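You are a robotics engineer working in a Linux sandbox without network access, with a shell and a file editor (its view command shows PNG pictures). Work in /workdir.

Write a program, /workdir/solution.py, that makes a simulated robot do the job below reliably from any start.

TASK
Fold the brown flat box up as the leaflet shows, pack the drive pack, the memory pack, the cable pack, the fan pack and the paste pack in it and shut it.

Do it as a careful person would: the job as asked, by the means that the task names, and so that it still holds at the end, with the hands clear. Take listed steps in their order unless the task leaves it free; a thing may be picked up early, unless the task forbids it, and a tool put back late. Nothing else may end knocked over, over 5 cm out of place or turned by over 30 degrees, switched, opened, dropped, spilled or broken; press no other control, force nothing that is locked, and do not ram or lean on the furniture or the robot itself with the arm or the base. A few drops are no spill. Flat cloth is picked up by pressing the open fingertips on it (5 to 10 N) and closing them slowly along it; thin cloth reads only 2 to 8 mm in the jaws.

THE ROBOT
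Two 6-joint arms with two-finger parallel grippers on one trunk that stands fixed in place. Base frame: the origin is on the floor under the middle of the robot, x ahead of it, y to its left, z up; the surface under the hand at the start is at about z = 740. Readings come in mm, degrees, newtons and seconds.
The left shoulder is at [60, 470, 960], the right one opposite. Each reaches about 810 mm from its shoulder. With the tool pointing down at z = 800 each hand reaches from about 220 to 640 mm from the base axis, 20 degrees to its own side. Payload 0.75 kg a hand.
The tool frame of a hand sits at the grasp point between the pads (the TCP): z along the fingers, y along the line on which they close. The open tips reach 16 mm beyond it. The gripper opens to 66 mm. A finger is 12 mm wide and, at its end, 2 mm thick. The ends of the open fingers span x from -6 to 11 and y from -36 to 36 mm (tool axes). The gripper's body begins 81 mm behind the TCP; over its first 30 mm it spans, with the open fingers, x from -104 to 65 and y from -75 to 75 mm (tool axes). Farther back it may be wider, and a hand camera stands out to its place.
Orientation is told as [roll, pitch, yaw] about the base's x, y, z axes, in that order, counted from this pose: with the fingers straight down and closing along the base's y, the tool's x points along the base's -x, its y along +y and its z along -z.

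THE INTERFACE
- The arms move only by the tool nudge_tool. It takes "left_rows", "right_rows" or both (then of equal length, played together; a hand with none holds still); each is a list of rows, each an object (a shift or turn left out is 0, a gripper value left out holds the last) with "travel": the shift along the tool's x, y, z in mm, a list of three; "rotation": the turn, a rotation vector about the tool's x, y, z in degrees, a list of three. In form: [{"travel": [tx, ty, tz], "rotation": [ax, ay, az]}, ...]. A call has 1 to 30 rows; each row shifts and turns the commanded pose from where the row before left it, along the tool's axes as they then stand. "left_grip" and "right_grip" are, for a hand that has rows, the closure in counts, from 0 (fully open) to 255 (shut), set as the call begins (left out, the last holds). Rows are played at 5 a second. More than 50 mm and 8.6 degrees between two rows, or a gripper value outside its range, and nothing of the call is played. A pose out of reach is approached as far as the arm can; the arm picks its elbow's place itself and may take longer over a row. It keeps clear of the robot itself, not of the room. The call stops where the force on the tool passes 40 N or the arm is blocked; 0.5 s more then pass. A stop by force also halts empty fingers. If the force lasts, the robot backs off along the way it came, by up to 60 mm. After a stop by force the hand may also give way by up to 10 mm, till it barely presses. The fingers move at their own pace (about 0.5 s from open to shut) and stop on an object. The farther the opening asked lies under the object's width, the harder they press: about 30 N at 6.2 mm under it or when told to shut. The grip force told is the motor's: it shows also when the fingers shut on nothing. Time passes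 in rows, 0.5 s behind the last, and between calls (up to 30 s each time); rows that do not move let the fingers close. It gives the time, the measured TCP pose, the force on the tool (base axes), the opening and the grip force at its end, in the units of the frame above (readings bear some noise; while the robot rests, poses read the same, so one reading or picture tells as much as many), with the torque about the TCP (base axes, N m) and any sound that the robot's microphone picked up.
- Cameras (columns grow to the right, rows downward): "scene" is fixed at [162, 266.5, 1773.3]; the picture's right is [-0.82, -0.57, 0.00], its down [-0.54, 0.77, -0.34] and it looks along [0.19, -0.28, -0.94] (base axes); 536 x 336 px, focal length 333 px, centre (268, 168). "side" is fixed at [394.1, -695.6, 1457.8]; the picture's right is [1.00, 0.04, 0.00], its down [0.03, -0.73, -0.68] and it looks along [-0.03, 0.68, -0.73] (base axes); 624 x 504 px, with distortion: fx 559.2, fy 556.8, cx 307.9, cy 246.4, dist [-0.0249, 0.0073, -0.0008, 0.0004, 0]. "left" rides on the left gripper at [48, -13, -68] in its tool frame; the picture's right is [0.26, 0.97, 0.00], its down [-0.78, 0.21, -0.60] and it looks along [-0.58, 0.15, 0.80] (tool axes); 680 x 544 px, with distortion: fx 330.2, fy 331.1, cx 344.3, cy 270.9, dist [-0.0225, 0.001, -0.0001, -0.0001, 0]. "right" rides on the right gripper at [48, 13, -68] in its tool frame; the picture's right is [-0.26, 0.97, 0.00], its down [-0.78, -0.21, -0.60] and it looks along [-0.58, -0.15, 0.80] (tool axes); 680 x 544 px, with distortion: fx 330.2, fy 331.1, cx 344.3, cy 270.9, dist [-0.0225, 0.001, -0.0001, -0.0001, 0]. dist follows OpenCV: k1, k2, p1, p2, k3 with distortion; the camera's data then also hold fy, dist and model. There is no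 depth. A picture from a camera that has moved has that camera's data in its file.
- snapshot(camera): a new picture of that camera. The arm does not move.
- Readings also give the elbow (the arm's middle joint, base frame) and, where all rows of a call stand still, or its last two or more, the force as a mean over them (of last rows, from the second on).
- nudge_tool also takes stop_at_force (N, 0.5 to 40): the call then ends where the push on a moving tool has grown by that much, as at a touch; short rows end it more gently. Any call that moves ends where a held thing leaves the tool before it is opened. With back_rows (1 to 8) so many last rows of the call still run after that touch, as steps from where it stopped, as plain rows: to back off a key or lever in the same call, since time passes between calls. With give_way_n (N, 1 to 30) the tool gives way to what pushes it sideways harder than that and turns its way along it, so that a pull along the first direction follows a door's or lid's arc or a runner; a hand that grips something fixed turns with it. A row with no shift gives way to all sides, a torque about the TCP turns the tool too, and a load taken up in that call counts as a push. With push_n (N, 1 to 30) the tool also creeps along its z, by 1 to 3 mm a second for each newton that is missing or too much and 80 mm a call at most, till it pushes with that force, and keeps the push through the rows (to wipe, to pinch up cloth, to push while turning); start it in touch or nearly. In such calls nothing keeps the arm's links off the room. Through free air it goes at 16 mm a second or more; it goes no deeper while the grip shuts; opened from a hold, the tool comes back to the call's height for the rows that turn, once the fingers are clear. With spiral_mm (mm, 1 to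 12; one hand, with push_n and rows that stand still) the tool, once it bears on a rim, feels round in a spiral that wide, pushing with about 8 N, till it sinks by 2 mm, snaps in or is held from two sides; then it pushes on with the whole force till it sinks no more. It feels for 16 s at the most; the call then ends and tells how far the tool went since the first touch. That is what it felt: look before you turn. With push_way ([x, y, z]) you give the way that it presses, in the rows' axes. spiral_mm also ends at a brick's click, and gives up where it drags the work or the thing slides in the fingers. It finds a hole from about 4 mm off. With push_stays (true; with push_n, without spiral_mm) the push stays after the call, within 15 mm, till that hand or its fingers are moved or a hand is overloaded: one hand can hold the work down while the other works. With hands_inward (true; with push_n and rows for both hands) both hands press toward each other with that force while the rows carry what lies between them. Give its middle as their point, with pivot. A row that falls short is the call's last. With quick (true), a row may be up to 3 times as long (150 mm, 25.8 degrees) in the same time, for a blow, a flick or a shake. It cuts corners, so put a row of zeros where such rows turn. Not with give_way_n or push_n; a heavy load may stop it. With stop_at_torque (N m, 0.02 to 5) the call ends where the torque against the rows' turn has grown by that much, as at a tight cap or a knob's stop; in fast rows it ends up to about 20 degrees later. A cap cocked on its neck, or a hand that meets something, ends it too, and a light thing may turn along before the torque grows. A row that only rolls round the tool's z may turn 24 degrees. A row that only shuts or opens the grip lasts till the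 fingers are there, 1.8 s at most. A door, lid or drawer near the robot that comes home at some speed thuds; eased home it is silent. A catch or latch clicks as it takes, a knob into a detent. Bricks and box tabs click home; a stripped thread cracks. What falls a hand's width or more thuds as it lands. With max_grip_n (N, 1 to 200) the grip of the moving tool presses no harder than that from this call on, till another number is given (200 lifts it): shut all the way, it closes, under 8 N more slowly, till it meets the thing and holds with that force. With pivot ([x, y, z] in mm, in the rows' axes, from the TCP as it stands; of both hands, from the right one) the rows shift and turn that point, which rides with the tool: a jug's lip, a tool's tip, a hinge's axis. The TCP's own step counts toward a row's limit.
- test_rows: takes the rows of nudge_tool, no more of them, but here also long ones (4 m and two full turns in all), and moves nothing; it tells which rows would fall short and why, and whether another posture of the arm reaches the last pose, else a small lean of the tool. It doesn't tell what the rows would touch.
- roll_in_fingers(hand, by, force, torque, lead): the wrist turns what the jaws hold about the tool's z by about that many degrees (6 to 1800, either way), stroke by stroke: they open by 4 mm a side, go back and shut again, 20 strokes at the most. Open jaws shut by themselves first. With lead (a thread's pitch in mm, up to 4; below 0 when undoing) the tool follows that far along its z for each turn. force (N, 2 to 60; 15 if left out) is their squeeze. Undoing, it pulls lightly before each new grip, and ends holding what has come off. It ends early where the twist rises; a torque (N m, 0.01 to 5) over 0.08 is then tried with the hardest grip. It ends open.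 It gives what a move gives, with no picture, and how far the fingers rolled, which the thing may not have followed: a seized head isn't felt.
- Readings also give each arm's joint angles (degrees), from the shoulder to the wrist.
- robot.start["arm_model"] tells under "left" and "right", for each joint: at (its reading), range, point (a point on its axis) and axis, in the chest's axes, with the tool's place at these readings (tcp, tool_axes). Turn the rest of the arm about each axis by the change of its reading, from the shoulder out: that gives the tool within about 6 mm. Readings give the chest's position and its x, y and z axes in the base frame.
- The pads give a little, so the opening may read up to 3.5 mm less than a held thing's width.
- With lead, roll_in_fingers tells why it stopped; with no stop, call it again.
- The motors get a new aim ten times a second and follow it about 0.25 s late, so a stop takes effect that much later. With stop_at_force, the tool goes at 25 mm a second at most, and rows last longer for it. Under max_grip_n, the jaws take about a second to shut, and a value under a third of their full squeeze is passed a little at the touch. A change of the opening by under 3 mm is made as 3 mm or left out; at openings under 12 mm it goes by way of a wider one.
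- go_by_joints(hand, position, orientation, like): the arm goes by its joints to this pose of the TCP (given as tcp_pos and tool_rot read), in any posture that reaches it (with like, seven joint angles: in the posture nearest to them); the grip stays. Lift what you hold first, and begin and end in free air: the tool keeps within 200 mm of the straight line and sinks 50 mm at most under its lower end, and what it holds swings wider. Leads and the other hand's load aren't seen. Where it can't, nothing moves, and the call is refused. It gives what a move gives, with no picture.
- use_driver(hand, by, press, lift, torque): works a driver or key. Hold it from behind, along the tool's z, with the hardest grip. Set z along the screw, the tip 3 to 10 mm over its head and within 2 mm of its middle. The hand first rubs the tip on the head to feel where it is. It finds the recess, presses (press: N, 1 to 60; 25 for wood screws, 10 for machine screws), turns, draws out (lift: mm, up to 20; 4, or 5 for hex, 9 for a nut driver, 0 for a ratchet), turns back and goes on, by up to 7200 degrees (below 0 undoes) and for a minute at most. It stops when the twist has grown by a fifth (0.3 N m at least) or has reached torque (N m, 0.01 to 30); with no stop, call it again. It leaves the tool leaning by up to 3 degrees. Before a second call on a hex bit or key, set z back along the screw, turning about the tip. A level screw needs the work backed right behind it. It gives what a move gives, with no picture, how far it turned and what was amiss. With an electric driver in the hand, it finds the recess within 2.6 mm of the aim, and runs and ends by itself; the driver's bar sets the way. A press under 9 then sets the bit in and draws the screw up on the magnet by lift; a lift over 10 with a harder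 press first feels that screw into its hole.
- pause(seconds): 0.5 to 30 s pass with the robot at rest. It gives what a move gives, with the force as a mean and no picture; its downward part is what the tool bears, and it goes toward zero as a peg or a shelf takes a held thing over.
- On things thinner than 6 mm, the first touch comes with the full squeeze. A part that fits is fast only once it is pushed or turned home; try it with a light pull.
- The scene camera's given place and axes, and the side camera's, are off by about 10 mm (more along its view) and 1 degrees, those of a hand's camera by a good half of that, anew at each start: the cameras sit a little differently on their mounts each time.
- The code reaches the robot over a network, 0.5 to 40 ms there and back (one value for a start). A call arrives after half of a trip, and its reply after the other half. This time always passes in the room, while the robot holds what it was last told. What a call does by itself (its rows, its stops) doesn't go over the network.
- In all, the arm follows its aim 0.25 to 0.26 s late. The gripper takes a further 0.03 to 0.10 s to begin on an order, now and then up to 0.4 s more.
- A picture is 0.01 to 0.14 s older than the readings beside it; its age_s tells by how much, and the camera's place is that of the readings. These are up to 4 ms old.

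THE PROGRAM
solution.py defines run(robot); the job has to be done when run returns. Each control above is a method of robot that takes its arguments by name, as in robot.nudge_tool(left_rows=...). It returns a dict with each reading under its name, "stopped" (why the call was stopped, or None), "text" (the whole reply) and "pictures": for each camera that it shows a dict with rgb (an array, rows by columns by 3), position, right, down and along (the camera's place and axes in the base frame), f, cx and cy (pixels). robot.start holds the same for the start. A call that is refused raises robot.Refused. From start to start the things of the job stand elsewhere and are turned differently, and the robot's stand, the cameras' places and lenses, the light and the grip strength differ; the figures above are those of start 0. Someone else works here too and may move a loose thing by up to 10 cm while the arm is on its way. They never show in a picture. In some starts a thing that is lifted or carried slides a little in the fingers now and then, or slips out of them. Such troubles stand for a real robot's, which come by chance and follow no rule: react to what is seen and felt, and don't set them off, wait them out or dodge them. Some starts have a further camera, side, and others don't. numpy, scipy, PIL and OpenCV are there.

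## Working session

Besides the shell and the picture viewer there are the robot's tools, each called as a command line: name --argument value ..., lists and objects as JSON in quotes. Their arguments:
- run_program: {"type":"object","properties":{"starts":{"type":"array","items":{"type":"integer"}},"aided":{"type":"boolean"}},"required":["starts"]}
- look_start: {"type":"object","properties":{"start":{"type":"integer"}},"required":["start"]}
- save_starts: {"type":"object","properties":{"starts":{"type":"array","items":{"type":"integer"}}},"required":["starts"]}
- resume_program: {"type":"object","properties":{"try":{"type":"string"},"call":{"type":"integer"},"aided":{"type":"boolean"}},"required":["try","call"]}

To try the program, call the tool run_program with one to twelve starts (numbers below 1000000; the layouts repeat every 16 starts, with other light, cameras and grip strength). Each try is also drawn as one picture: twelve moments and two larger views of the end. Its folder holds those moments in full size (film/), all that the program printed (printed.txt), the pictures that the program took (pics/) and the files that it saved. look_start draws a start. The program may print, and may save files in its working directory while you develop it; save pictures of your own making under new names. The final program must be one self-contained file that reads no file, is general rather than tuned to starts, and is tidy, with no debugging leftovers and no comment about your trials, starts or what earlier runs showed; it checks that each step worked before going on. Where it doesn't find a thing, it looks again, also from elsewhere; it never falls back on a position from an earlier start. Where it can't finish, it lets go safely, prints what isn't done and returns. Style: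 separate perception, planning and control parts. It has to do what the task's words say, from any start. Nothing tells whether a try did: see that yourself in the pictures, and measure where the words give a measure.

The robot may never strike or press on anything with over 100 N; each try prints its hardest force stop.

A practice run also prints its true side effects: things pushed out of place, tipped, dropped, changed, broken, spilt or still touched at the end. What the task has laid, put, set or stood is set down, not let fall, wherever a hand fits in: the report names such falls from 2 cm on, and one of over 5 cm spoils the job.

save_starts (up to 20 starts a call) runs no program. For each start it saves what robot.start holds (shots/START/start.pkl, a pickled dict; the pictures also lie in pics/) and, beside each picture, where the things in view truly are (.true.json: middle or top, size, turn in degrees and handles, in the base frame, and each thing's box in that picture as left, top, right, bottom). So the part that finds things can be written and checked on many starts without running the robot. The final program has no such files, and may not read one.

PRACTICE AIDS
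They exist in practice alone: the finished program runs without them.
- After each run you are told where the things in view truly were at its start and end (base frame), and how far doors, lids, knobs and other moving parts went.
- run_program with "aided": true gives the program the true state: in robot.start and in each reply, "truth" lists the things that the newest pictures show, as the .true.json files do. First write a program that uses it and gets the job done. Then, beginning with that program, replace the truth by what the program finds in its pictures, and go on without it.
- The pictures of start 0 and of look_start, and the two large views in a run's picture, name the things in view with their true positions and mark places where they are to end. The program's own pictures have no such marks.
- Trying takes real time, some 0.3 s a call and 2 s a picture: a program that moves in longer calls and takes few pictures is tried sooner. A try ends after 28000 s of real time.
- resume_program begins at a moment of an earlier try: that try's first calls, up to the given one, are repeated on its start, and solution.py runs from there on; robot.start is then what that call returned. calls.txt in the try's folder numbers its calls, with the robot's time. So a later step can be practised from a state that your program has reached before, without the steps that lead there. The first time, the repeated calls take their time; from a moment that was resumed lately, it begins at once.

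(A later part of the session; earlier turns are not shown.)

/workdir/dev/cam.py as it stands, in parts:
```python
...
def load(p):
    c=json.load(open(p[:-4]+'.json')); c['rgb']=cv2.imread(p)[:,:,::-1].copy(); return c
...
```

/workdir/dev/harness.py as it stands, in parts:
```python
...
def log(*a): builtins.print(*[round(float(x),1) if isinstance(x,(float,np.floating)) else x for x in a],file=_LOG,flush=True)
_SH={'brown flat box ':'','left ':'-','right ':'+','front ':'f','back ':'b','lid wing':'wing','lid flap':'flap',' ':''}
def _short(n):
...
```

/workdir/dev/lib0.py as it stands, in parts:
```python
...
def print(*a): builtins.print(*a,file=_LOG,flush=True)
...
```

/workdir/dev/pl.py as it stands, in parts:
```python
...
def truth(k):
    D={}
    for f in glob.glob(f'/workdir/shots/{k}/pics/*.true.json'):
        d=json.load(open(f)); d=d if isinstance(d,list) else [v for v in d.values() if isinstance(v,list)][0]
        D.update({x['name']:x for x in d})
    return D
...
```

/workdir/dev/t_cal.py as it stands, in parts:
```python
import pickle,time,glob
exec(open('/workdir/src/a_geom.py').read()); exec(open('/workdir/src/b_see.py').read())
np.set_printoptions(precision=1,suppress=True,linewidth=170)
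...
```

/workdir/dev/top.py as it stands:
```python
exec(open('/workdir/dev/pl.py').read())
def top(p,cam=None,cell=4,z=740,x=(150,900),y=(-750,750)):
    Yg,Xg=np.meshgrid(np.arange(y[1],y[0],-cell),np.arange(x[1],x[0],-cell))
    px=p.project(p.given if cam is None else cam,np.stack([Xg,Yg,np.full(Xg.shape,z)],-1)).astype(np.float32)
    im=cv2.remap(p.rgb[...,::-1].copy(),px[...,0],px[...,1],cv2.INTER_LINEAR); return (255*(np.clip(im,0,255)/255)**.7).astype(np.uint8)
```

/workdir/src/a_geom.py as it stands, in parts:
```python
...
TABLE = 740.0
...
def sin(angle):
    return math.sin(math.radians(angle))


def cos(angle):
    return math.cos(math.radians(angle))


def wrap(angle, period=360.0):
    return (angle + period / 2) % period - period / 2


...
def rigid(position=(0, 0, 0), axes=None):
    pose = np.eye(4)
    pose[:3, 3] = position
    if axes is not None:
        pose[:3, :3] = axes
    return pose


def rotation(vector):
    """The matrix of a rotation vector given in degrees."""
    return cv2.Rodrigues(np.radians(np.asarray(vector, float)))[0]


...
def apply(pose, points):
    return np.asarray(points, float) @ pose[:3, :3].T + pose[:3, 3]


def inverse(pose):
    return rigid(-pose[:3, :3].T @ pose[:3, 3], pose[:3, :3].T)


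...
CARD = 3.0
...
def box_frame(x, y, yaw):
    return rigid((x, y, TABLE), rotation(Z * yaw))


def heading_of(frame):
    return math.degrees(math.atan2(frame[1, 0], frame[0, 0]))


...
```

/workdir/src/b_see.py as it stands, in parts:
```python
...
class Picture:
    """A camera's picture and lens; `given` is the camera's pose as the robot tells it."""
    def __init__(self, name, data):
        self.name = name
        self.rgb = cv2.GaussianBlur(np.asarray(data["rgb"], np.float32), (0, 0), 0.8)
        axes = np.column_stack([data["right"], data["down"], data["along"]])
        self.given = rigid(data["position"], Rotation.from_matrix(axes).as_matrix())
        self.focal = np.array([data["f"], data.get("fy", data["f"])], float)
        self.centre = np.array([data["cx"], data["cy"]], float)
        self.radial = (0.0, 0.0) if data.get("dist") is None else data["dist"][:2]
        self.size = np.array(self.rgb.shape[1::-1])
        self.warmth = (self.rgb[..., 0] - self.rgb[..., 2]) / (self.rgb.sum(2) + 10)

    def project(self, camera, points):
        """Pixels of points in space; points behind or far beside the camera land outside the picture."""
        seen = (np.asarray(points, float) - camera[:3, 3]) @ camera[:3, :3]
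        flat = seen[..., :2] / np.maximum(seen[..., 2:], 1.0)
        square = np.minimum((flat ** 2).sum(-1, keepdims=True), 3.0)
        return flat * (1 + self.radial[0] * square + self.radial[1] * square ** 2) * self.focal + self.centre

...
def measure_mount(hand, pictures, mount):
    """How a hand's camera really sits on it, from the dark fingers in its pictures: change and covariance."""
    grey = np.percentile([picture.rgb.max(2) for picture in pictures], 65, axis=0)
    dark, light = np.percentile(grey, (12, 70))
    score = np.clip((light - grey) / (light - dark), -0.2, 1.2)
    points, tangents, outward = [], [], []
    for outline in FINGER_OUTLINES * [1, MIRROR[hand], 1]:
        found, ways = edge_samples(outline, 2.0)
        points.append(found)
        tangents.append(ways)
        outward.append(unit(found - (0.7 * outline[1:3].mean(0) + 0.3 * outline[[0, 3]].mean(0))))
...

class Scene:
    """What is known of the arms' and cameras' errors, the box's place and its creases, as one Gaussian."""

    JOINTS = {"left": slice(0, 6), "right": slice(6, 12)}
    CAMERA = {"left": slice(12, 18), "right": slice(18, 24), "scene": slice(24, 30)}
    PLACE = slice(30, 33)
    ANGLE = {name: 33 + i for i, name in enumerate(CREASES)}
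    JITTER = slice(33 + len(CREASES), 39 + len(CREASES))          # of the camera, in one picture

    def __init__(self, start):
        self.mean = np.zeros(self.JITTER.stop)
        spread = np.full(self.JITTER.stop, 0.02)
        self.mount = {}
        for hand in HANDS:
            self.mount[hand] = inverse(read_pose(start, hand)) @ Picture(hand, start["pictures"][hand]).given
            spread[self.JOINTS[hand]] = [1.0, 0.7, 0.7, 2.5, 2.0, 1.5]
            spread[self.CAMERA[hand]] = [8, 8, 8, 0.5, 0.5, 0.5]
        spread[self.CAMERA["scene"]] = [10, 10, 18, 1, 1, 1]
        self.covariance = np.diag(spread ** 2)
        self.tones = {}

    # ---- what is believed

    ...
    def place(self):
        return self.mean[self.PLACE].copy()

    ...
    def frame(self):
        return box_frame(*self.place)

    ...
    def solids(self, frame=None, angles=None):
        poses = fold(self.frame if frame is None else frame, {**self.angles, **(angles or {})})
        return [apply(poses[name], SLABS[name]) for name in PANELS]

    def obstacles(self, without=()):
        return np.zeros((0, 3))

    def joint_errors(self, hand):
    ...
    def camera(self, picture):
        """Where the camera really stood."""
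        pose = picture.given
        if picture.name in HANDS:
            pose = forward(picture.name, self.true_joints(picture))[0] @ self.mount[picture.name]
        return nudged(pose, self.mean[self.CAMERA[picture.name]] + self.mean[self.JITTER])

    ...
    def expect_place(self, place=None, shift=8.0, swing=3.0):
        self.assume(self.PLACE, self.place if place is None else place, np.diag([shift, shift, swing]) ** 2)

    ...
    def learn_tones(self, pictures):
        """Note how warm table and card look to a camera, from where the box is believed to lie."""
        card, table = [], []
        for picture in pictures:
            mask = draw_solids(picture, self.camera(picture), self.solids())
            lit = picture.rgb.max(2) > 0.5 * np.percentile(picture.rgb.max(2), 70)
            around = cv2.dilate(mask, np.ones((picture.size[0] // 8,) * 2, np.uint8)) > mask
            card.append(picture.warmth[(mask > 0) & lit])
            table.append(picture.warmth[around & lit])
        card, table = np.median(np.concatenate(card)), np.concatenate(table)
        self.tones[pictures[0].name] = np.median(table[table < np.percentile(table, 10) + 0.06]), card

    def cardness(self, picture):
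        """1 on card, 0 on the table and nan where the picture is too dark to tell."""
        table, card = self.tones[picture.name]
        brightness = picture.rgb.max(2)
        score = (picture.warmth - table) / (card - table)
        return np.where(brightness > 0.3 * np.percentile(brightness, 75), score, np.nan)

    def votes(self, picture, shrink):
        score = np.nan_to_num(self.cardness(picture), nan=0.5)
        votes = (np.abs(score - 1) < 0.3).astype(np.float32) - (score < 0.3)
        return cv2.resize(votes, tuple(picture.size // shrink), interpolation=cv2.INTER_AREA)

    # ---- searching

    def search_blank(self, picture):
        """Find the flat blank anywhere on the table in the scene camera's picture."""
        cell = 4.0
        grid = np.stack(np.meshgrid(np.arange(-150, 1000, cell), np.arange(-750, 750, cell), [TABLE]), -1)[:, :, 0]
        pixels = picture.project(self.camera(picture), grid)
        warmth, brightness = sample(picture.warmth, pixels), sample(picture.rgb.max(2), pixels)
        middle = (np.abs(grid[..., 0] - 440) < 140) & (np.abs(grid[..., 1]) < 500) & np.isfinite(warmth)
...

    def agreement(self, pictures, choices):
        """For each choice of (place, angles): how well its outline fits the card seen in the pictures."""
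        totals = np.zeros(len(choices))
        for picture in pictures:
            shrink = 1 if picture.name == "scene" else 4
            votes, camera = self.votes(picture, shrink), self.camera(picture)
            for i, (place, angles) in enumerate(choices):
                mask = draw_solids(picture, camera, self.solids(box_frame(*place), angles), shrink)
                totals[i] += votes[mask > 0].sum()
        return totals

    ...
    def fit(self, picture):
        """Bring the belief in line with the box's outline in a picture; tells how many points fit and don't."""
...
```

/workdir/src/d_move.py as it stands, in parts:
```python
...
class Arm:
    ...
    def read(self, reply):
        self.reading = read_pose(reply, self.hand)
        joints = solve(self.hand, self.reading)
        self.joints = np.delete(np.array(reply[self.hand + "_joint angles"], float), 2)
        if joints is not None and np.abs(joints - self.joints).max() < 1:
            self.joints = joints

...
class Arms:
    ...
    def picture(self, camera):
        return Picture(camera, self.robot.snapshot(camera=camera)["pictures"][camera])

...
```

View /workdir/v/a.png

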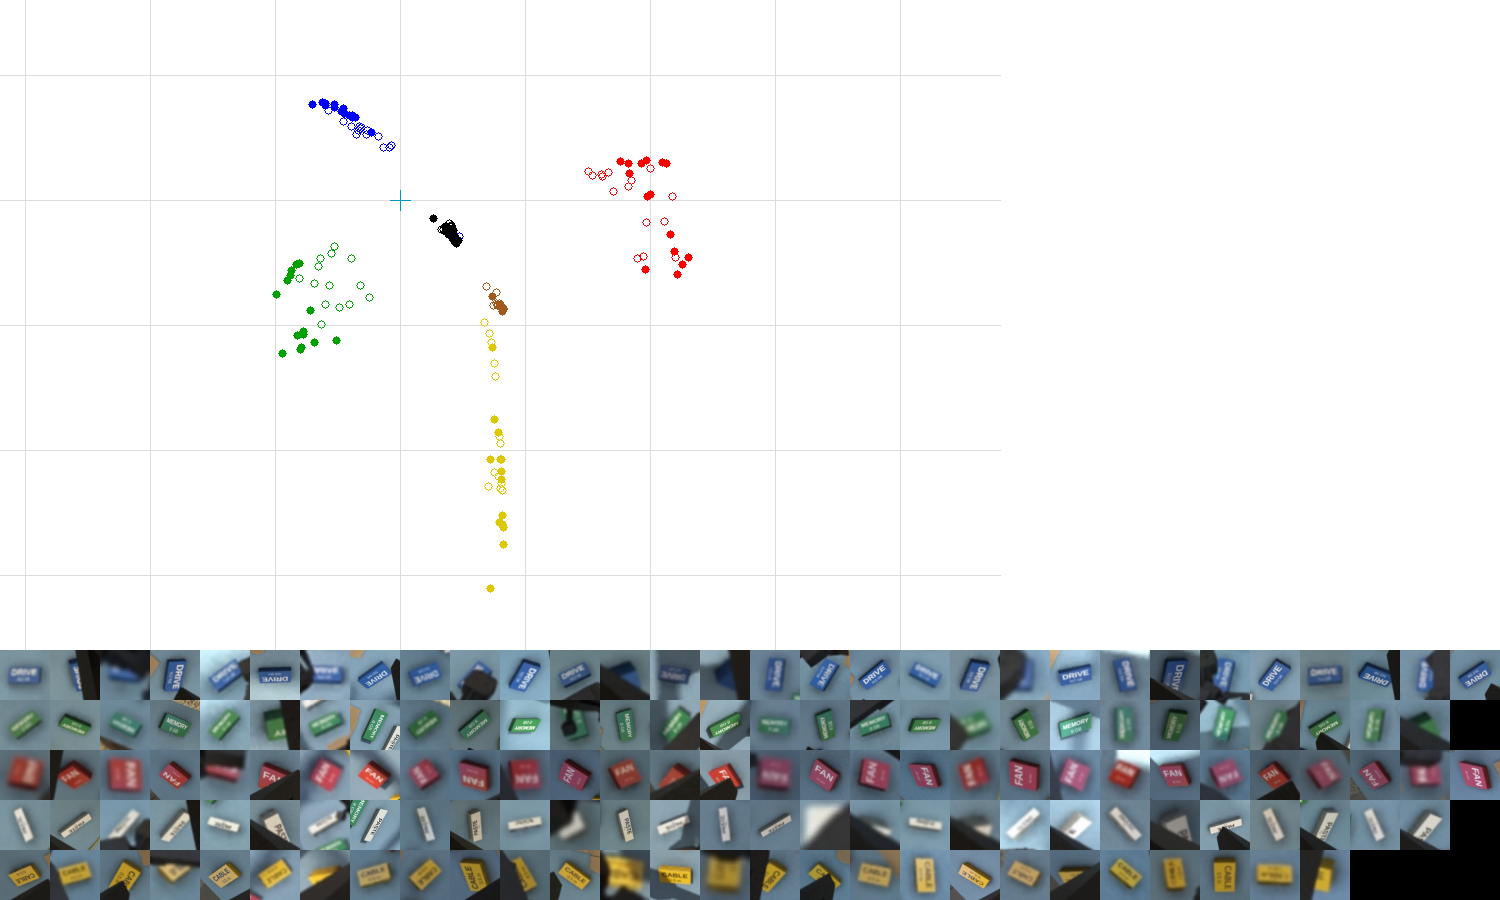

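```bash
cd /workdir
python3 - <<'E'
import re
p='/workdir/src/a_geom.py'; s=open(p).read()
s+='''

# ============================================================ the packs and the leaflet
# A pack's frame lies under its middle, with x across it. The leaflet's lies amid its foot, with y along that.

PACKS = {"drive": (46.0, 90.0, 17.0), "memory": (40.0, 82.0, 16.0), "cable": (42.0, 78.0, 18.0),
         "fan": (52.0, 52.0, 18.0), "paste": (24.0, 96.0, 18.0)}
# Where each is to lie in the box, with room for the fingers between them and for the lid's wings and flap.
SLOTS = {"drive": (-54.0, -22.0, 0.0), "memory": (2.0, -26.0, 0.0), "cable": (56.0, -28.0, 0.0),
         "fan": (51.0, 45.0, 0.0), "paste": (-32.0, 49.0, 90.0)}
LEAFLET = np.array([(share * 144, y, share * 260) for share in np.linspace(0, 1, 16) for y in np.linspace(-210, 210, 22)])


def pack_points(name):
    """Points all over the top of a pack."""
    width, length, height = PACKS[name]
    return np.array([(x, y, height) for x in np.linspace(-width, width, 5) / 2 for y in np.linspace(-length, length, 9) / 2])


def slot(frame, name):
    u, v, yaw = SLOTS[name]
    return frame @ rigid((u, v, CARD), rotation(Z * yaw))
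'''
open(p,'w').write(s)
p='/workdir/src/b_see.py'; s=open(p).read()
s=s.replace('''        self.warmth = (self.rgb[..., 0] - self.rgb[..., 2]) / (self.rgb.sum(2) + 10)
''','''        self.warmth = (self.rgb[..., 0] - self.rgb[..., 2]) / (self.rgb.sum(2) + 10)
        self.brightness = self.rgb.max(2)
        self.hue = np.log((self.rgb[..., ::2] + 4) / (self.rgb[..., 1:2] + 4))
''')
s=s.replace('picture.rgb.max(2)','picture.brightness')
s=s.replace('''class Scene:''','''# How far red and blue stand over green in each thing, as logarithms beside the table's: the two ends of a range.
HUES = {"table": ((0, 0), (0.01, 0)), "card": ((0.37, -0.38), (0.41, -0.44)), "paste": ((0.19, -0.11), (0.23, -0.15)),
        "drive": ((-0.12, 0.26), (-0.4, 0.45)), "memory": ((-0.36, -0.24), (-0.4, -0.65)),
        "cable": ((0.37, -0.58), (0.42, -1.7)), "fan": ((0.9, 0.15), (1.1, -0.3))}


def hue_distance(hue, name):
    start, end = np.array(HUES[name], np.float32)
    share = np.clip((hue - start) @ (end - start) / np.sum((end - start) ** 2), 0, 1)
    return np.linalg.norm(hue - start - share[..., None] * (end - start), axis=-1)


def likeness(hue, names):
    """1 where the hue is that of one of these things, 0 where it is that of another."""
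    own = np.min([hue_distance(hue, name) for name in names], axis=0)
    other = np.min([hue_distance(hue, name) for name in HUES if name not in names], axis=0)
    return np.clip((other / (other + own + 1e-6) - 0.3) / 0.4, 0, 1)


class Chart:
    """A grid of cells in the xy plane of a frame, onto which pictures are laid out flat."""

    def __init__(self, frame, half_x, half_y, cell):
        self.frame, self.cell = frame, cell
        self.grid = np.stack(np.meshgrid(np.arange(-half_x, half_x, cell), np.arange(-half_y, half_y, cell), [0.0]), -1)[:, :, 0]
        self.points = apply(frame, self.grid)

    def lay_out(self, picture, camera, image, outside=0.0):
        pixels = picture.project(camera, self.points).astype(np.float32)
        return cv2.remap(image.astype(np.float32), pixels, None, cv2.INTER_LINEAR, borderValue=(outside,) * 3)

    def stencil(self, outlines, yaw):
        """A mask of these convex outlines turned about the origin, which lies in its middle."""
        half = int(max(np.linalg.norm(outline, axis=1).max() for outline in outlines) / self.cell) + 16
        mask = np.zeros((4 * (2 * half + 1),) * 2, np.uint8)
        for outline in outlines:
            corners = 4 * (outline @ rotation(Z * yaw)[:2, :2].T / self.cell + half) + 1.5
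            cv2.fillConvexPoly(mask, cv2.convexHull(np.round(corners * 8).astype(np.int32)), 1, shift=3)
        return cv2.resize(mask.astype(np.float32), (2 * half + 1,) * 2, interpolation=cv2.INTER_AREA)

    def best(self, layers, yaws):
        """Where, and turned how, the layers' means under their stencils add up to most: that sum and the frame."""
        best = (-np.inf, None)
        for yaw in yaws:
            total = 0
            for layer, stencil in layers(yaw):
                total = total + cv2.filter2D(layer, -1, stencil / stencil.sum(), borderType=cv2.BORDER_CONSTANT)
            at = np.unravel_index(total.argmax(), total.shape)
            if total[at] > best[0]:
                best = (float(total[at]), self.frame @ rigid(self.grid[at], rotation(Z * yaw)))
        return best

    def ringed(self, size, yaw, within, without):
        """Stencils for a band inside a rectangle's edge and one outside it."""
        reach = math.hypot(*size) / 2 + without

        def filled(growth):
            corners = np.array([(-1, -1), (1, -1), (1, 1), (-1, 1)]) * np.maximum(np.divide(size, 2) + growth, 0)
            return self.stencil([corners, np.full((1, 2), reach * 0.75)], yaw)

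        return filled(0) - filled(-within), filled(without) - filled(0)


class Scene:''')
open(p,'w').write(s)
E
python3 - <<'E'
exec(open('/workdir/dev/pl.py').read())
print({(n,tuple(t['size'])) for k in range(16) for n,t in truth(k).items() if n.endswith('pack')})
E
```

```text
{('paste pack', (24.0, 96.0, 18.0)), ('cable pack', (42.0, 78.0, 18.0)), ('drive pack', (46.0, 90.0, 17.0)), ('memory pack', (40.0, 82.0, 16.0)), ('fan pack', (52.0, 52.0, 18.0))}
```

save_starts --starts '[100,101,102,103,104,105,106,107,108,109,110,111,112,113,114,115]'

```text
shots/100: start.pkl, pics/000_scene.true.json, pics/000_right.true.json, pics/000_left.true.json, pics/000_side.true.json
shots/101: start.pkl, pics/000_scene.true.json, pics/000_right.true.json, pics/000_left.true.json, pics/000_side.true.json
shots/102: start.pkl, pics/000_scene.true.json, pics/000_right.true.json, pics/000_left.true.json, pics/000_side.true.json
shots/103: start.pkl, pics/000_scene.true.json, pics/000_right.true.json, pics/000_left.true.json, pics/000_side.true.json
shots/104: start.pkl, pics/000_scene.true.json, pics/000_right.true.json, pics/000_left.true.json, pics/000_side.true.json
shots/105: start.pkl, pics/000_scene.true.json, pics/000_right.true.json, pics/000_left.true.json, pics/000_side.true.json
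shots/106: start.pkl, pics/000_scene.true.json, pics/000_right.true.json, pics/000_left.true.json, pics/000_side.true.json
shots/107: start.pkl, pics/000_scene.true.json, pics/000_right.true.json, pics/000_left.true.json, pics/000_side.true.json
shots/108: start.pkl, pics/000_scene.true.json, pics/000_right.true.json, pics/000_left.true.json, pics/000_side.true.json
shots/109: start.pkl, pics/000_scene.true.json, pics/000_right.true.json, pics/000_left.true.json, pics/000_side.true.json
shots/110: start.pkl, pics/000_scene.true.json, pics/000_right.true.json, pics/000_left.true.json, pics/000_side.true.json
shots/111: start.pkl, pics/000_scene.true.json, pics/000_right.true.json, pics/000_left.true.json, pics/000_side.true.json
shots/112: start.pkl, pics/000_scene.true.json, pics/000_right.true.json, pics/000_left.true.json, pics/000_side.true.json
shots/113: start.pkl, pics/000_scene.true.json, pics/000_right.true.json, pics/000_left.true.json, pics/000_side.true.json
shots/114: start.pkl, pics/000_scene.true.json, pics/000_right.true.json, pics/000_left.true.json, pics/000_side.true.json
shots/115: start.pkl, pics/000_scene.true.json, pics/000_right.true.json, pics/000_left.true.json, pics/000_side.true.json
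```

```bash
cd /workdir && python3 - <<'E'
p='/workdir/src/b_see.py'; s=open(p).read()
a=s.index('# How far red and blue stand over green'); b=s.index('class Scene:')
s=s[:a]+s[b:]
a=s.index('    # ---- searching'); b=s.index('    def agreement')
s=s[:a]+s[b:]
s=s.replace('''        self.tones = {}

''','''        self.tones, self.table_hue = {}, {}
        self.packs, self.leaflet = {}, None           # their frames, as far as they are known

''')
s=s.replace('''        return np.zeros((0, 3))
''','''        """Points on the leaflet and on the packs."""
        points = [apply(frame, pack_points(name)) for name, frame in self.packs.items() if name not in without]
        return np.vstack([np.zeros((0, 3)), *points] + ([] if self.leaflet is None else [apply(self.leaflet, LEAFLET)]))
''')
s=s.replace('''        card, table = [], []
        for picture in pictures:''','''        card, table, hues = [], [], []
        for picture in pictures:''')
s=s.replace('''            table.append(picture.warmth[around & lit])
        card, table = np.median(np.concatenate(card)), np.concatenate(table)
        self.tones[pictures[0].name] = np.median(table[table < np.percentile(table, 10) + 0.06]), card
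''','''            table.append(picture.warmth[around & lit])
            hues.append(picture.hue[around & lit])
        card, table = np.median(np.concatenate(card)), np.concatenate(table)
        blue = table < np.percentile(table, 10) + 0.06
        self.tones[pictures[0].name] = np.median(table[blue]), card
        self.table_hue[pictures[0].name] = np.median(np.concatenate(hues)[blue], axis=0)
''')
open(p,'w').write(s)
open('/workdir/src/b_see2.py','w').write('''

# ---- finding things on the table

# How far red and blue stand over green in each thing, as logarithms beside the table's: the two ends of a range.
HUES = {"table": ((0, 0), (-0.03, 0.03)), "card": ((0.37, -0.38), (0.41, -0.44)), "paste": ((0.19, -0.11), (0.23, -0.15)),
        "drive": ((-0.12, 0.26), (-0.4, 0.45)), "memory": ((-0.36, -0.24), (-0.4, -0.65)),
        "cable": ((0.37, -0.58), (0.42, -1.7)), "fan": ((0.9, 0.15), (1.1, -0.3))}
SHINE = {"drive": 0.9, "memory": 0.8, "cable": 1.3, "fan": 1.1, "paste": 1.4}     # their brightness beside the table's
WORKTOP = box_frame(480, 0, 0), 330, 690          # the middle and half the size of the part of the table that is searched


def hue_distance(hue, name):
    start, end = np.array(HUES[name], np.float32)
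    share = np.clip((hue - start) @ (end - start) / np.sum((end - start) ** 2), 0, 1)
    return np.linalg.norm(hue - start - share[..., None] * (end - start), axis=-1)


class Chart:
    """A picture laid out flat on a grid in the xy plane of a frame."""

    def __init__(self, scene, picture, frame, half_x, half_y, cell):
        self.frame, self.cell, self.table_hue = frame, cell, scene.table_hue.get(picture.name)
        self.grid = np.stack(np.meshgrid(np.arange(-half_x, half_x, cell), np.arange(-half_y, half_y, cell), [0.0]), -1)[:, :, 0]
        self.pixels = picture.project(scene.camera(picture), apply(frame, self.grid)).astype(np.float32)
        self.hue, self.brightness = self.lay_out(picture.hue), self.lay_out(picture.brightness)
        self.lit = self.brightness > 0.3 * np.percentile(picture.brightness, 75)

    def lay_out(self, image):
        return cv2.remap(image.astype(np.float32), self.pixels, None, cv2.INTER_LINEAR)

    def like(self, *names):
        """1 where the hue is that of one of these things, 0 where it is that of another or too dark to tell."""
        distances = {name: hue_distance(self.hue - self.table_hue, name) for name in HUES}
        own = np.min([distances.pop(name) for name in names], axis=0)
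        other = np.min(list(distances.values()), axis=0)
        return np.clip((other / (other + own + 1e-6) - 0.3) / 0.4, 0, 1) * self.lit

    def shining(self, name, ground):
        """Like the top of a pack, in hue and in brightness beside the ground around it."""
        window = (int(110 / self.cell),) * 2
        usual = (cv2.blur(self.brightness * ground, window) + 0.1) / (cv2.blur(ground, window) + 0.001)
        return self.like(name) * np.clip((self.brightness / usual / SHINE[name] - 0.45) / 0.3, 0, 1)

    def patch(self, reach, yaw):
        """The coordinates, in a thing's own turned frame, of the cells round its middle."""
        steps = np.arange(-int(reach / self.cell), int(reach / self.cell) + 1) * self.cell
        x, y = np.meshgrid(steps, steps)
        return x * cos(yaw) + y * sin(yaw), y * cos(yaw) - x * sin(yaw)

    def band(self, distance, low, high):
        """A stencil of the cells whose distance lies between these two."""
        return np.clip(0.5 + np.minimum(distance - low, high - distance) / self.cell, 0, 1)

    def best(self, terms, yaws):
        """Where, and turned how, the means of some layers under their stencils add up to most: that sum and the frame."""
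        best = (-np.inf, None)
        for yaw in yaws:
            total = sum(cv2.filter2D(layer.astype(np.float32), -1, (stencil / np.abs(stencil).sum()).astype(np.float32),
                                     borderType=cv2.BORDER_CONSTANT) for layer, stencil in terms(yaw))
            at = np.unravel_index(total.argmax(), total.shape)
            if total[at] > best[0]:
                best = (float(total[at]), self.frame @ rigid(self.grid[at], rotation(Z * yaw)))
        return best


def place_of(frame):
    return np.array([*frame[:2, 3], heading_of(frame)])


def search_box(scene, picture, yaws):
    """The best match anywhere on the table for the box as it is believed to be folded: its score and its place."""
    chart, eye = Chart(scene, picture, *WORKTOP, 4.0), scene.camera(picture)[:3, 3]
    warmth = chart.lay_out(picture.warmth)
    middle = chart.lit & (np.abs(chart.grid[..., 0] + 40) < 140) & (np.abs(chart.grid[..., 1]) < 500)
    table, card = scene.tones.get(picture.name) or np.percentile(warmth[middle], (20, 80))
    score = np.where(chart.lit, (warmth - table) / (card - table), 0.5)
    votes = (np.abs(score - 1) < 0.3).astype(np.float32) - (score < 0.3)

    def terms(yaw):
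        mask = np.zeros((201, 201), np.uint8)
        for corners in scene.solids(box_frame(*scene.place[:2], yaw)):
            shadow = eye + (corners - eye) * (eye[2] - TABLE) / (eye[2] - corners[:, 2:])
            cells = (shadow[:, :2] - scene.place[:2]) / chart.cell + 100
            cv2.fillConvexPoly(mask, cv2.convexHull(np.round(cells).astype(np.int32)), 1)
        return [(votes, 2.0 * mask - cv2.dilate(mask, np.ones((11, 11), np.uint8)))]

    score, frame = chart.best(terms, yaws)
    return score, place_of(frame)


def search_leaflet(scene, picture):
    """The best match for the leaflet's white foot: its score and its frame."""
    chart = Chart(scene, picture, box_frame(670, 0, 0), 190, 480, 4.0)
    paper = chart.like("paste") * (chart.brightness > 0.6 * np.percentile(chart.brightness, 60))

    def terms(yaw):
        x, y = chart.patch(250, yaw)
        outside = np.maximum(-x, np.abs(y) - 210)
        return [(paper, chart.band(outside, -12, 0) * (x < 24) - chart.band(outside, 0, 12) * (x < 0))]

    return chart.best(terms, range(-24, 25, 2))


def match_pack(scene, picture, name, frame, half, cell, yaws):
    """The best match for a pack that stands on the xy plane of a frame: its score and its frame."""
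    width, length, height = PACKS[name]
    chart = Chart(scene, picture, frame @ rigid(Z * height), *half, cell)
    ground = chart.like("table", "card")
    top = chart.shining(name, ground)
    if name == "paste" and scene.leaflet is not None:
        on_leaflet = apply(inverse(scene.leaflet) @ chart.frame, chart.grid)
        top *= (on_leaflet[..., 0] < -12) | (np.abs(on_leaflet[..., 1]) > 290)

    def terms(yaw):
        x, y = chart.patch(math.hypot(width, length) / 2 + 20, yaw)
        outside = np.maximum(np.abs(x) - width / 2, np.abs(y) - length / 2)
        return [(top, chart.band(outside, -8, 0)), (-top, chart.band(outside, 0, 7)),
                (0.4 * (ground - 1), chart.band(outside, 7, 16))]

    score, found = chart.best(terms, yaws)
    return score, found @ rigid(Z * -height)


def search_pack(scene, picture, name):
    return match_pack(scene, picture, name, WORKTOP[0], WORKTOP[1:], 3.0, range(0, 180, 10))


def locate_pack(scene, picture, name, near, reach):
    """Look for a pack within this reach of a frame, and measure it: the match's score and the pack's frame."""
    _, rough = match_pack(scene, picture, name, near, (reach + 60,) * 2, 2.5, range(-90, 90, 8))
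    return match_pack(scene, picture, name, rough, (75, 75), 1.0, np.arange(-6, 7, 1.5))
''')
E
cat > dev/tp.py <<'E'
exec(open('/workdir/dev/top.py').read())
from multiprocessing import Pool
def one(k):
    st=pickle.load(open(f'/workdir/shots/{k}/start.pkl','rb')); sc=Scene(st); D=truth(k); p=Picture('scene',st['pictures']['scene'])
    sc.expect_place((420,-60,0)); s,pl=search_box(sc,p,range(0,360,3)); b=D['brown flat box']
    o=f"{k} box {s:.2f} {pl-[*b['centre'][:2],b['yaw']]}"; sc.expect_place(pl,25,4); sc.learn_tones([p])
    sc.expect_place([*b['centre'][:2],b['yaw']],2,1); sc.fit(p)
    s,sc.leaflet=search_leaflet(sc,p); o+=f' leaf {s:.2f} {place_of(sc.leaflet)}'
    im=top(p,sc.camera(p)); P=lambda q:(int((750-q[1])/4),int((900-q[0])/4))
    cv2.line(im,P(apply(sc.leaflet,(0,-210,0))),P(apply(sc.leaflet,(0,210,0))),(0,0,255))
    for n in PACKS:
        s,f=search_pack(sc,p,n); t=D[n+' pack']; e=np.linalg.norm(f[:2,3]-t['centre'][:2]); o+=f" {n[0]} {s:.2f}"+(f"/{e:.0f}/{wrap(heading_of(f)-t['yaw'],90):.0f}" if e<40 else '/XX')
        if e>=40 and s>.15: cv2.circle(im,P(f[:3,3]),12,(0,0,255)); cv2.putText(im,n[0],P(f[:3,3]),0,.5,(0,0,255))
        if s<.3 or e>40: cv2.circle(im,P(t['centre']),12,(0,255,255))
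    return o,im
with Pool(2) as Q: R=Q.map(one,eval(sys.argv[1]))
for o,_ in R: print(o)
ims=[r[1] for r in R]; cv2.imwrite('/workdir/v/a.png',np.vstack([np.hstack(ims[i:i+4]) for i in range(0,len(ims),4)]))
E
time python3 dev/tp.py 'range(100,116)'
```

```text
100 box 0.75 [18. 13. -1.] leaf 0.43 [660. -44. -14.] d 0.00/XX m 0.54/1/1 c 0.70/4/-1 f 0.69/1/-1 p 0.36/XX
101 box 0.68 [ 8.  2. -2.] leaf 0.48 [ 664. -104.   16.] d 0.31/5/-2 m 0.25/4/-4 c 0.76/4/-1 f 0.67/4/-4 p 0.48/4/-3
102 box 0.76 [-1. -2.  0.] leaf 0.41 [676. -56.  14.] d 0.50/3/3 m 0.63/2/4 c 0.47/9/-4 f 0.63/6/0 p 0.50/3/3
103 box 0.61 [3. 5. 0.] leaf 0.49 [700.  64.   4.] d 0.61/1/-3 m 0.54/0/3 c 0.30/1/-4 f 0.00/XX p 0.61/4/-5
104 box 0.68 [ 3. 10.  1.] leaf 0.45 [684.  12.  -2.] d 0.69/6/1 m 0.73/5/2 c 0.56/3/5 f 0.19/4/6 p 0.43/9/-4
105 box 0.84 [ -6. -11.  -0.] leaf 0.44 [648.  32.  -4.] d 0.61/3/-1 m 0.70/5/1 c 0.74/2/4 f 0.74/1/-2 p 0.70/6/-1
106 box 0.76 [44. -5.  1.] leaf 0.48 [672. -32.   0.] d 0.18/33/5 m 0.21/XX c 0.18/XX f 0.28/7/-7 p 0.58/7/-5
107 box 0.70 [ 7. 24.  1.] leaf 0.41 [632. -68.  -4.] d 0.68/2/0 m 0.41/1/-5 c 0.20/XX f 0.73/2/4 p 0.68/3/2
108 box 0.92 [ 22. -24.   1.] leaf 0.46 [664.  -8.  14.] d 0.61/2/0 m 0.74/0/1 c 0.62/4/4 f 0.75/0/2 p 0.64/1/2
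109 box 0.70 [  9. -22.  -0.] leaf 0.44 [644.  16.   4.] d 0.59/2/-1 m 0.34/2/0 c 0.15/XX f 0.64/2/-4 p 0.54/2/-5
110 box 0.69 [22. -3. -1.] leaf 0.48 [708. -32.  -6.] d 0.68/3/4 m 0.59/1/2 c 0.70/3/-5 f 0.67/2/2 p 0.67/4/0
111 box 0.68 [-15.   2.  -2.] leaf 0.48 [616. 128.   0.] d 0.43/3/-5 m 0.55/4/4 c 0.67/3/4 f 0.70/4/-1 p 0.59/4/4
112 box 0.74 [15.  4. -1.] leaf 0.47 [ 668. -104.    2.] d 0.51/4/4 m 0.29/1/4 c 0.18/XX f 0.53/1/-2 p 0.63/2/-2
113 box 0.65 [  7. -21.  -0.] leaf 0.48 [ 656. -196.    6.] d 0.15/33/4 m 0.66/2/3 c 0.75/4/1 f 0.78/2/0 p 0.44/8/-9
114 box 0.73 [10. -3.  0.] leaf 0.42 [624. -28.   0.] d 0.38/5/-4 m 0.65/7/3 c 0.20/5/0 f 0.29/4/4 p 0.63/6/2
115 box 0.64 [ 3. -6.  0.] leaf 0.48 [676.  12.   0.] d 0.22/8/1 m 0.55/4/1 c 0.76/4/-2 f 0.72/5/1 p 0.48/XX
real	0m21.357s
user	0m40.180s
sys	0m0.844s
```

View /workdir/v/a.png

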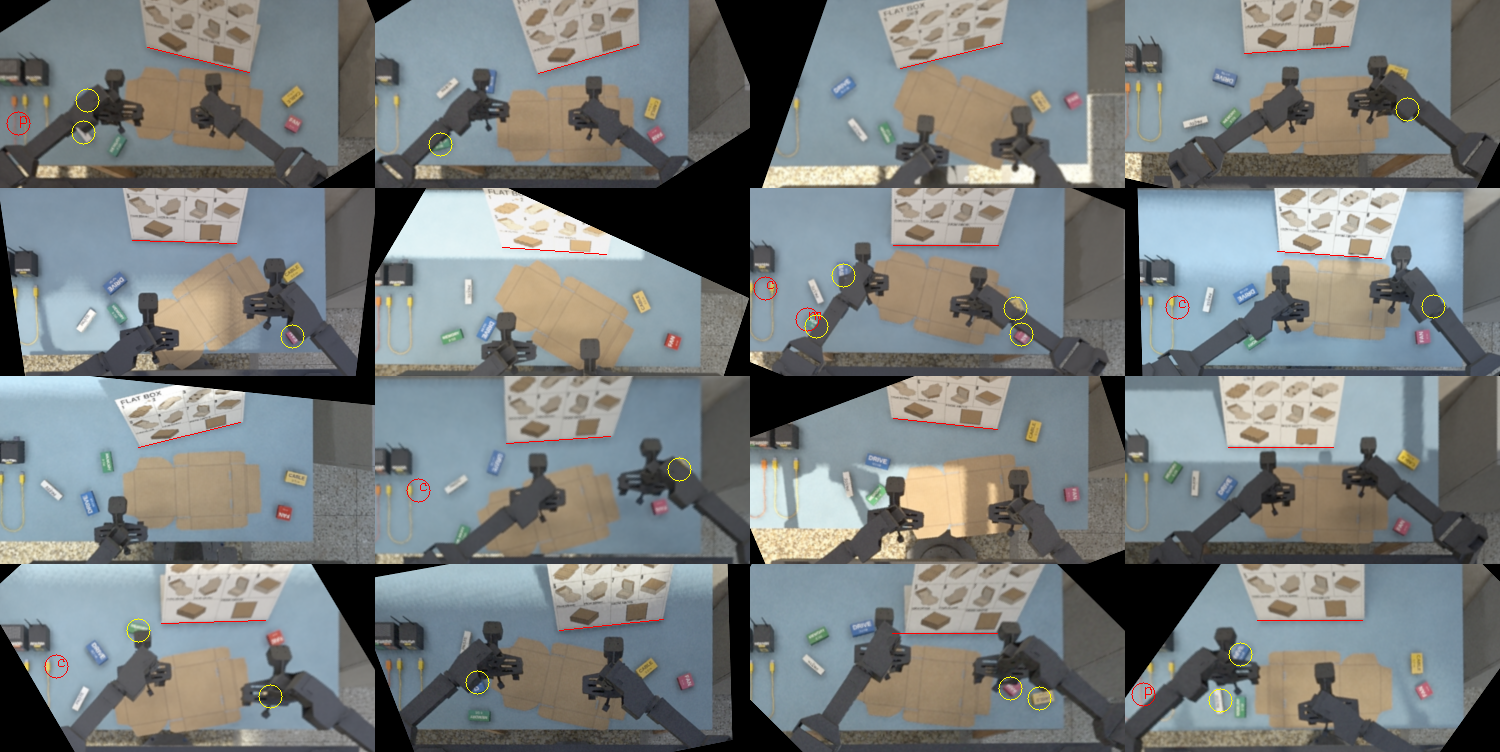

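```bash
cd /workdir && sed -i 's/^WORKTOP = box_frame(480, 0, 0), 330, 690 /WORKTOP = box_frame(480, 0, 0), 330, 670 /' src/b_see2.py && time python3 dev/fm.py flat '(380,400,420,440,460)' '(-170,-120,-70,-20,30)' '(-28,-20,-12,0,12,20,28)' 'plan_tipping(sc,"side+")'; cat > /tmp/lf.py <<'E'
exec(open('/workdir/dev/top.py').read())
for k in range(100,116):
    st=pickle.load(open(f'/workdir/shots/{k}/start.pkl','rb')); sc=Scene(st); D=truth(k); p=Picture('scene',st['pictures']['scene']);b=D['brown flat box']
    sc.expect_place([*b['centre'][:2],b['yaw']],2,1); sc.learn_tones([p]); sc.fit(p); s,L=search_leaflet(sc,p)
    print(k%16,sc.place,'leaf',place_of(L),'minx',np.vstack(sc.solids())[:,0].min().round())
E
python3 /tmp/lf.py
```

```text
plan_tipping(sc,"side+") y (-170, -120, -70, -20, 30) | yaw (-28, -20, -12, 0, 12, 20, 28)
380   .  l  7 l 15 l 13 l  9 |   .  l  1 l  0 l -3 l -7 |   .    .    .    .    .  |   .    .    .    .    .  |   .    .    .    .    .  | r-33 r-22 r-13 r-10 r -8 | r -8 r  0 r  1 r  5 r  8
400   .  l  0 l 14 l 19 l 17 |   .  l  7 l 15 l 12 l  3 |   .  l  2 l  0 l -5 l-17 |   .    .    .    .    .  |   .  r-33 r-18 r-13 r -5 | r-22 r -7 r -1 r  3 r  8 | r -4 r  5 r 10 r 13 r 15
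420   .  l -8 l 11 l 20 l 17 |   .  l  0 l 11 l 16 l  9 |   .  l  6 l  8 l  5 l -2 |   .  l  1 l -2 l -8 r -1 |   .  r-17 r -6 r  3 r 10 |   .  r -1 r  7 r 15 r 16 | r -2 r  8 r 15 r 18 r 16
440   .    .  l  2 l 13 l 16 |   .  l-12 l  5 l 10 l  9 |   .  l -5 l  1 l  4 l  0 |   .  l -4 l -4 l -9 r -5 |   .  l-13 l-17 r  7 r  5 |   .  r -1 r 11 r 15 r 10 | r -3 r 11 r 18 r 20 r 10
460   .    .  l -7 l  5 l  9 |   .    .  l -4 l  0 l  3 |   .    .  l -5 l -8 l -6 |   .  l-19 l-18 l-20 r-11 |   .  l-30   .  r  0 r -2 |   .    .  r  3 r  9 r  1 |   .  r  6 r 15 r 13 r  3
  0.2 s each
4 [464. -95.  -6.] leaf [660. -44. -14.] minx 301.0
5 [406. -84.   2.] leaf [ 664. -104.   16.] minx 250.0
6 [ 411. -172.  -23.] leaf [676. -56.  14.] minx 222.0
7 [439. -99.   3.] leaf [700.  64.   4.] minx 281.0
8 [ 443. -132.   33.] leaf [684.  12.  -2.] minx 172.0
9 [352. -67. -30.] leaf [648.  32.  -4.] minx 157.0
10 [450. -73. -13.] leaf [672. -28.   0.] minx 273.0
11 [ 455. -154.   -4.] leaf [632. -68.  -4.] minx 294.0
12 [444. -90.   2.] leaf [664.  -8.  14.] minx 287.0
13 [369. -12.  15.] leaf [648.   0.   4.] minx 158.0
14 [ 424. -179.    6.] leaf [708. -32.  -6.] minx 251.0
15 [ 389. -100.   -1.] leaf [616. 128.   0.] minx 234.0
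0 [399. -46.  10.] leaf [ 668. -104.    2.] minx 212.0
1 [411. -69. -12.] leaf [ 656. -196.    6.] minx 236.0
2 [412. -15.  -6.] leaf [624. -28.   0.] minx 248.0
3 [399.  32. 180.] leaf [676.  12.   0.] minx 245.0
real	0m16.344s
user	0m31.315s
sys	0m0.124s
```

```bash
cd /workdir && for f in x17 x18 x19; do echo "--- $f"; cat dev/$f.py | cut -c1-260; done; grep -v '^  !!' runs/050*/log.txt | cut -c1-200 | head -24; grep -E 'tipped|round|pinched|down|over|edge|flat|done' runs/046*/log.txt | cut -c1-190 | head -32
```

```text
--- x17
def main(j):
    for n in ('wing+','wing-'):
        p=plan_lid_panel(j.scene,n); sp=Space(j.scene,angles={'back':0,'lid':0}); p.poses[0]=on_edge(sp,n,p.scoop,80,40); j.take_up(p,0)
        j.flatten(p,n,Space(j.scene,angles={'back':0,'lid':0})); j.look_at_box(p.hand,'scene'); B(); T(n); sync()
    CK('wings')
    p=plan_lid(j.scene); j.shut_lid(p); j.arms.wait(15); T('waited'); j.arms.picture('right'); j.arms.picture('left')
--- x18
def main(j):
    n='flap'; arms=j.arms
    p=plan_lid_panel(j.scene,n); sp=Space(j.scene,angles={'back':0,'lid':0}); p.poses[0]=backed(pinching_panel(sp,n,p.scoop,100),60); j.take_up(p,0)
    sp=Space(j.scene,angles={'back':0,'lid':0}); h=p.hand; arms[h].contact=TIP; H=sp.hinge(n)
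    arms.move({h:pinching_panel(sp,n,p.scoop,100)},15.0,free=True); arms.grip(h,0,rows=2)
    j.work(p,[(pinching_panel(sp,n,p.scoop,a),-Z*4) for a in (85,70,55,44)],10.0); arms.wait(2); T('back')
    j.work(p,[(pinching_panel(sp,n,p.scoop,68),NO_FORCE)],10.0); arms.grip(h,30); arms.move({h:backed(arms[h].goal,55)})
    arms.move({h:[p.scoop.at(H,34,85,40,0,0),p.scoop.at(H,34,85,0,0,0)]},free=True,openings={h:0})
    j.work(p,[(p.scoop.at(H,34,a,0,0,0),-Z*f) for a,f in ((70,2),(50,4),(35,4),(26,4))],6.0); arms.wait(4); T('pressed back')
    j.let_go(p,p.scoop.at(H,30,85,60,0,0)); T('flap'); sync(); j.look_at_box(h,'scene'); B(); CK('flap')
    p=plan_lid(j.scene); j.shut_lid(p); j.arms.wait(15); T('waited'); j.arms.picture('right'); j.arms.picture('left')
--- x19
def main(j):
    p=plan_lid(j.scene); j.shut_lid(p); j.arms.wait(15); T('waited'); j.arms.picture('right'); j.arms.picture('left')
left room 20.0 pen 0.0 hold front 18.9 0.0
pinch 8.2 33.2
      est held [402.3 -49.5   8.2] front=91 ridge=78 inner=101 back=2 lid=-1 flap=100 side+=90 front ear+=87 back ear+=96 wing+=101 side-=89 front ear-=87 back ear-=96 wing-=99
[415] held (403, -52, 741, 8, 0) fwall=90 innerwall=102 -wing=99 -side=89 lid=-1 flap=102 +wing=99 +side=89 walltop=78
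[419] back (402, -52, 741, 8, 0) fwall=90 innerwall=102 -wing=99 -side=89 lid=-2 flap=45 +wing=99 +side=89 walltop=78
[425] pressed back (403, -52, 742, 8, 0) fwall=90 innerwall=102 -wing=99 -side=89 lid=-2 flap=21 +wing=99 +side=89 walltop=78
[429] flap (402, -53, 741, 8, 0) fwall=90 innerwall=101 -wing=99 -side=89 lid=-2 flap=48 +wing=99 +side=89 walltop=78
      est  [403.5 -48.2   8.7] front=89 ridge=78 inner=101 back=1 flap=47 side+=91 front ear+=87 back ear+=97 wing+=102 side-=89 front ear-=87 back ear-=96 wing-=99
CK flap 431 t 582.4 pics 5
left room 20.0 pen 0.0 hold front 17.6 0.0
pinch 8.2 33.1
      est held [402.1 -48.7   8.5] front=89 ridge=78 inner=101 lid=-1 flap=46 side+=91 front ear+=87 back ear+=97 wing+=99 side-=89 front ear-=87 back ear-=96 wing-=99
[437] held (402, -53, 741, 8, 0) fwall=90 innerwall=102 -wing=99 -side=89 lid=-2 flap=48 +wing=99 +side=89 walltop=79
[438] tipped (404, -54, 756, 8, 10) fwall=90 innerwall=102 -wing=99 -side=89 lid=-8 flap=41 +wing=99 +side=89 walltop=78
[439] under (420, -75, 759, 8, 11) fwall=90 innerwall=102 -wing=99 -side=89 lid=-14 flap=45 +wing=99 +side=89 walltop=79
[440] down (402, -52, 742, 9, 0) fwall=90 innerwall=102 -wing=99 -side=89 flap=68 +wing=99 +side=89 walltop=79
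[442] raised (402, -52, 741, 9, 0) fwall=90 innerwall=102 -bear=96 -side=89 +bear=96 +side=89 walltop=79
[443] relaxed (402, -52, 741, 9, 0) fwall=90 innerwall=102 -wing=99 -side=89 flap=68 +wing=99 +side=89 walltop=79
[450] ridge (402, -52, 741, 9, 0) fwall=90 innerwall=101 -wing=99 -side=89 flap=68 +wing=99 +side=89 walltop=78
      r tip [ -0.  -83.4  55.7] err [-1.4 -0.1 -2.3] rot [-0.3  0.2  0.2] F [ 0 -2 18] w 0.0 23.8
CK raised 451 t 611.2 pics 9
[452] close (402, -52, 741, 9, 0) fwall=90 innerwall=101 -bear=96 -side=89 +bear=96 +side=89 walltop=78
      l tip [ -2.8  20.4 101.8] err [-2.8  2.1 -5.7] rot [0.6 0.4 0. ] F [-5  7  3] w 0.0 25.9
[456] ajar (402, -51, 742, 9, 0) fwall=90 innerwall=101 -bear=96 -side=89 +bear=96 +side=89 walltop=78
[375] on edge tip(r43,64° y7) F1,18 w0/26 | (405, -53, 742, 7, 0) fwall=90 innerwall=102 -side=89 flap=102 +fear=90 +wing=81 +side=89 walltop=78
[376] flat tip(r39,88° y7) F1,14 w0/25 | (405, -53, 742, 7, 0) fwall=90 innerwall=102 -side=89 flap=102 +fear=90 +wing=104 +side=89 walltop=78
[377] flat tip(r36,116° y7) F3,2 w0/26 | (406, -54, 742, 7, 0) fwall=90 innerwall=102 -side=89 flap=102 +fear=90 +wing=126 +side=89 walltop=78
[378] flat tip(r31,140° y6) F3,5 w0/26 | (406, -54, 742, 8, 0) fwall=90 innerwall=102 -side=89 flap=102 +fear=90 +wing=148 +side=89 walltop=78
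[379] flat tip(r31,163° y6) F1,5 w0/26 | (405, -53, 742, 8, 0) fwall=90 innerwall=102 flap=102 +fear=90 +wing=167 +side=89 walltop=78
[396] on edge tip(r45,60° y26) F6,20 w0/25 | (403, -52, 742, 7, 0) fwall=90 innerwall=102 -bear=96 -fear=90 -wing=80 -side=89 flap=102 walltop=78
[397] flat tip(r36,96° y25) F1,14 w0/26 | (403, -52, 742, 7, 0) fwall=90 innerwall=102 -bear=96 -fear=90 -wing=114 -side=89 flap=102 walltop=78
[398] flat tip(r32,114° y22) F6,6 w0/26 | (403, -52, 742, 7, 0) fwall=90 innerwall=102 -fear=90 -wing=130 -side=89 flap=102 walltop=78
[399] flat tip(r30,130° y21) F8,5 w0/25 | (403, -52, 742, 7, 0) fwall=90 innerwall=102 -fear=90 -wing=142 -side=89 flap=102 walltop=78
[400] flat tip(r28,162° y21) F6,7 w0/26 | (403, -52, 742, 7, 0) fwall=90 innerwall=102 -fear=90 -wing=166 -side=89 flap=102 walltop=78
[415] tipped (405, -54, 757, 7, 11) fwall=90 innerwall=102 -fear=90 -wing=99 -side=89 lid=-1 flap=102 +side=89 walltop=78
[417] down (406, -52, 745, 7, 1) fwall=90 innerwall=101 -fear=90 -wing=99 lid=9 flap=102 +wing=99 +side=89 walltop=79
```

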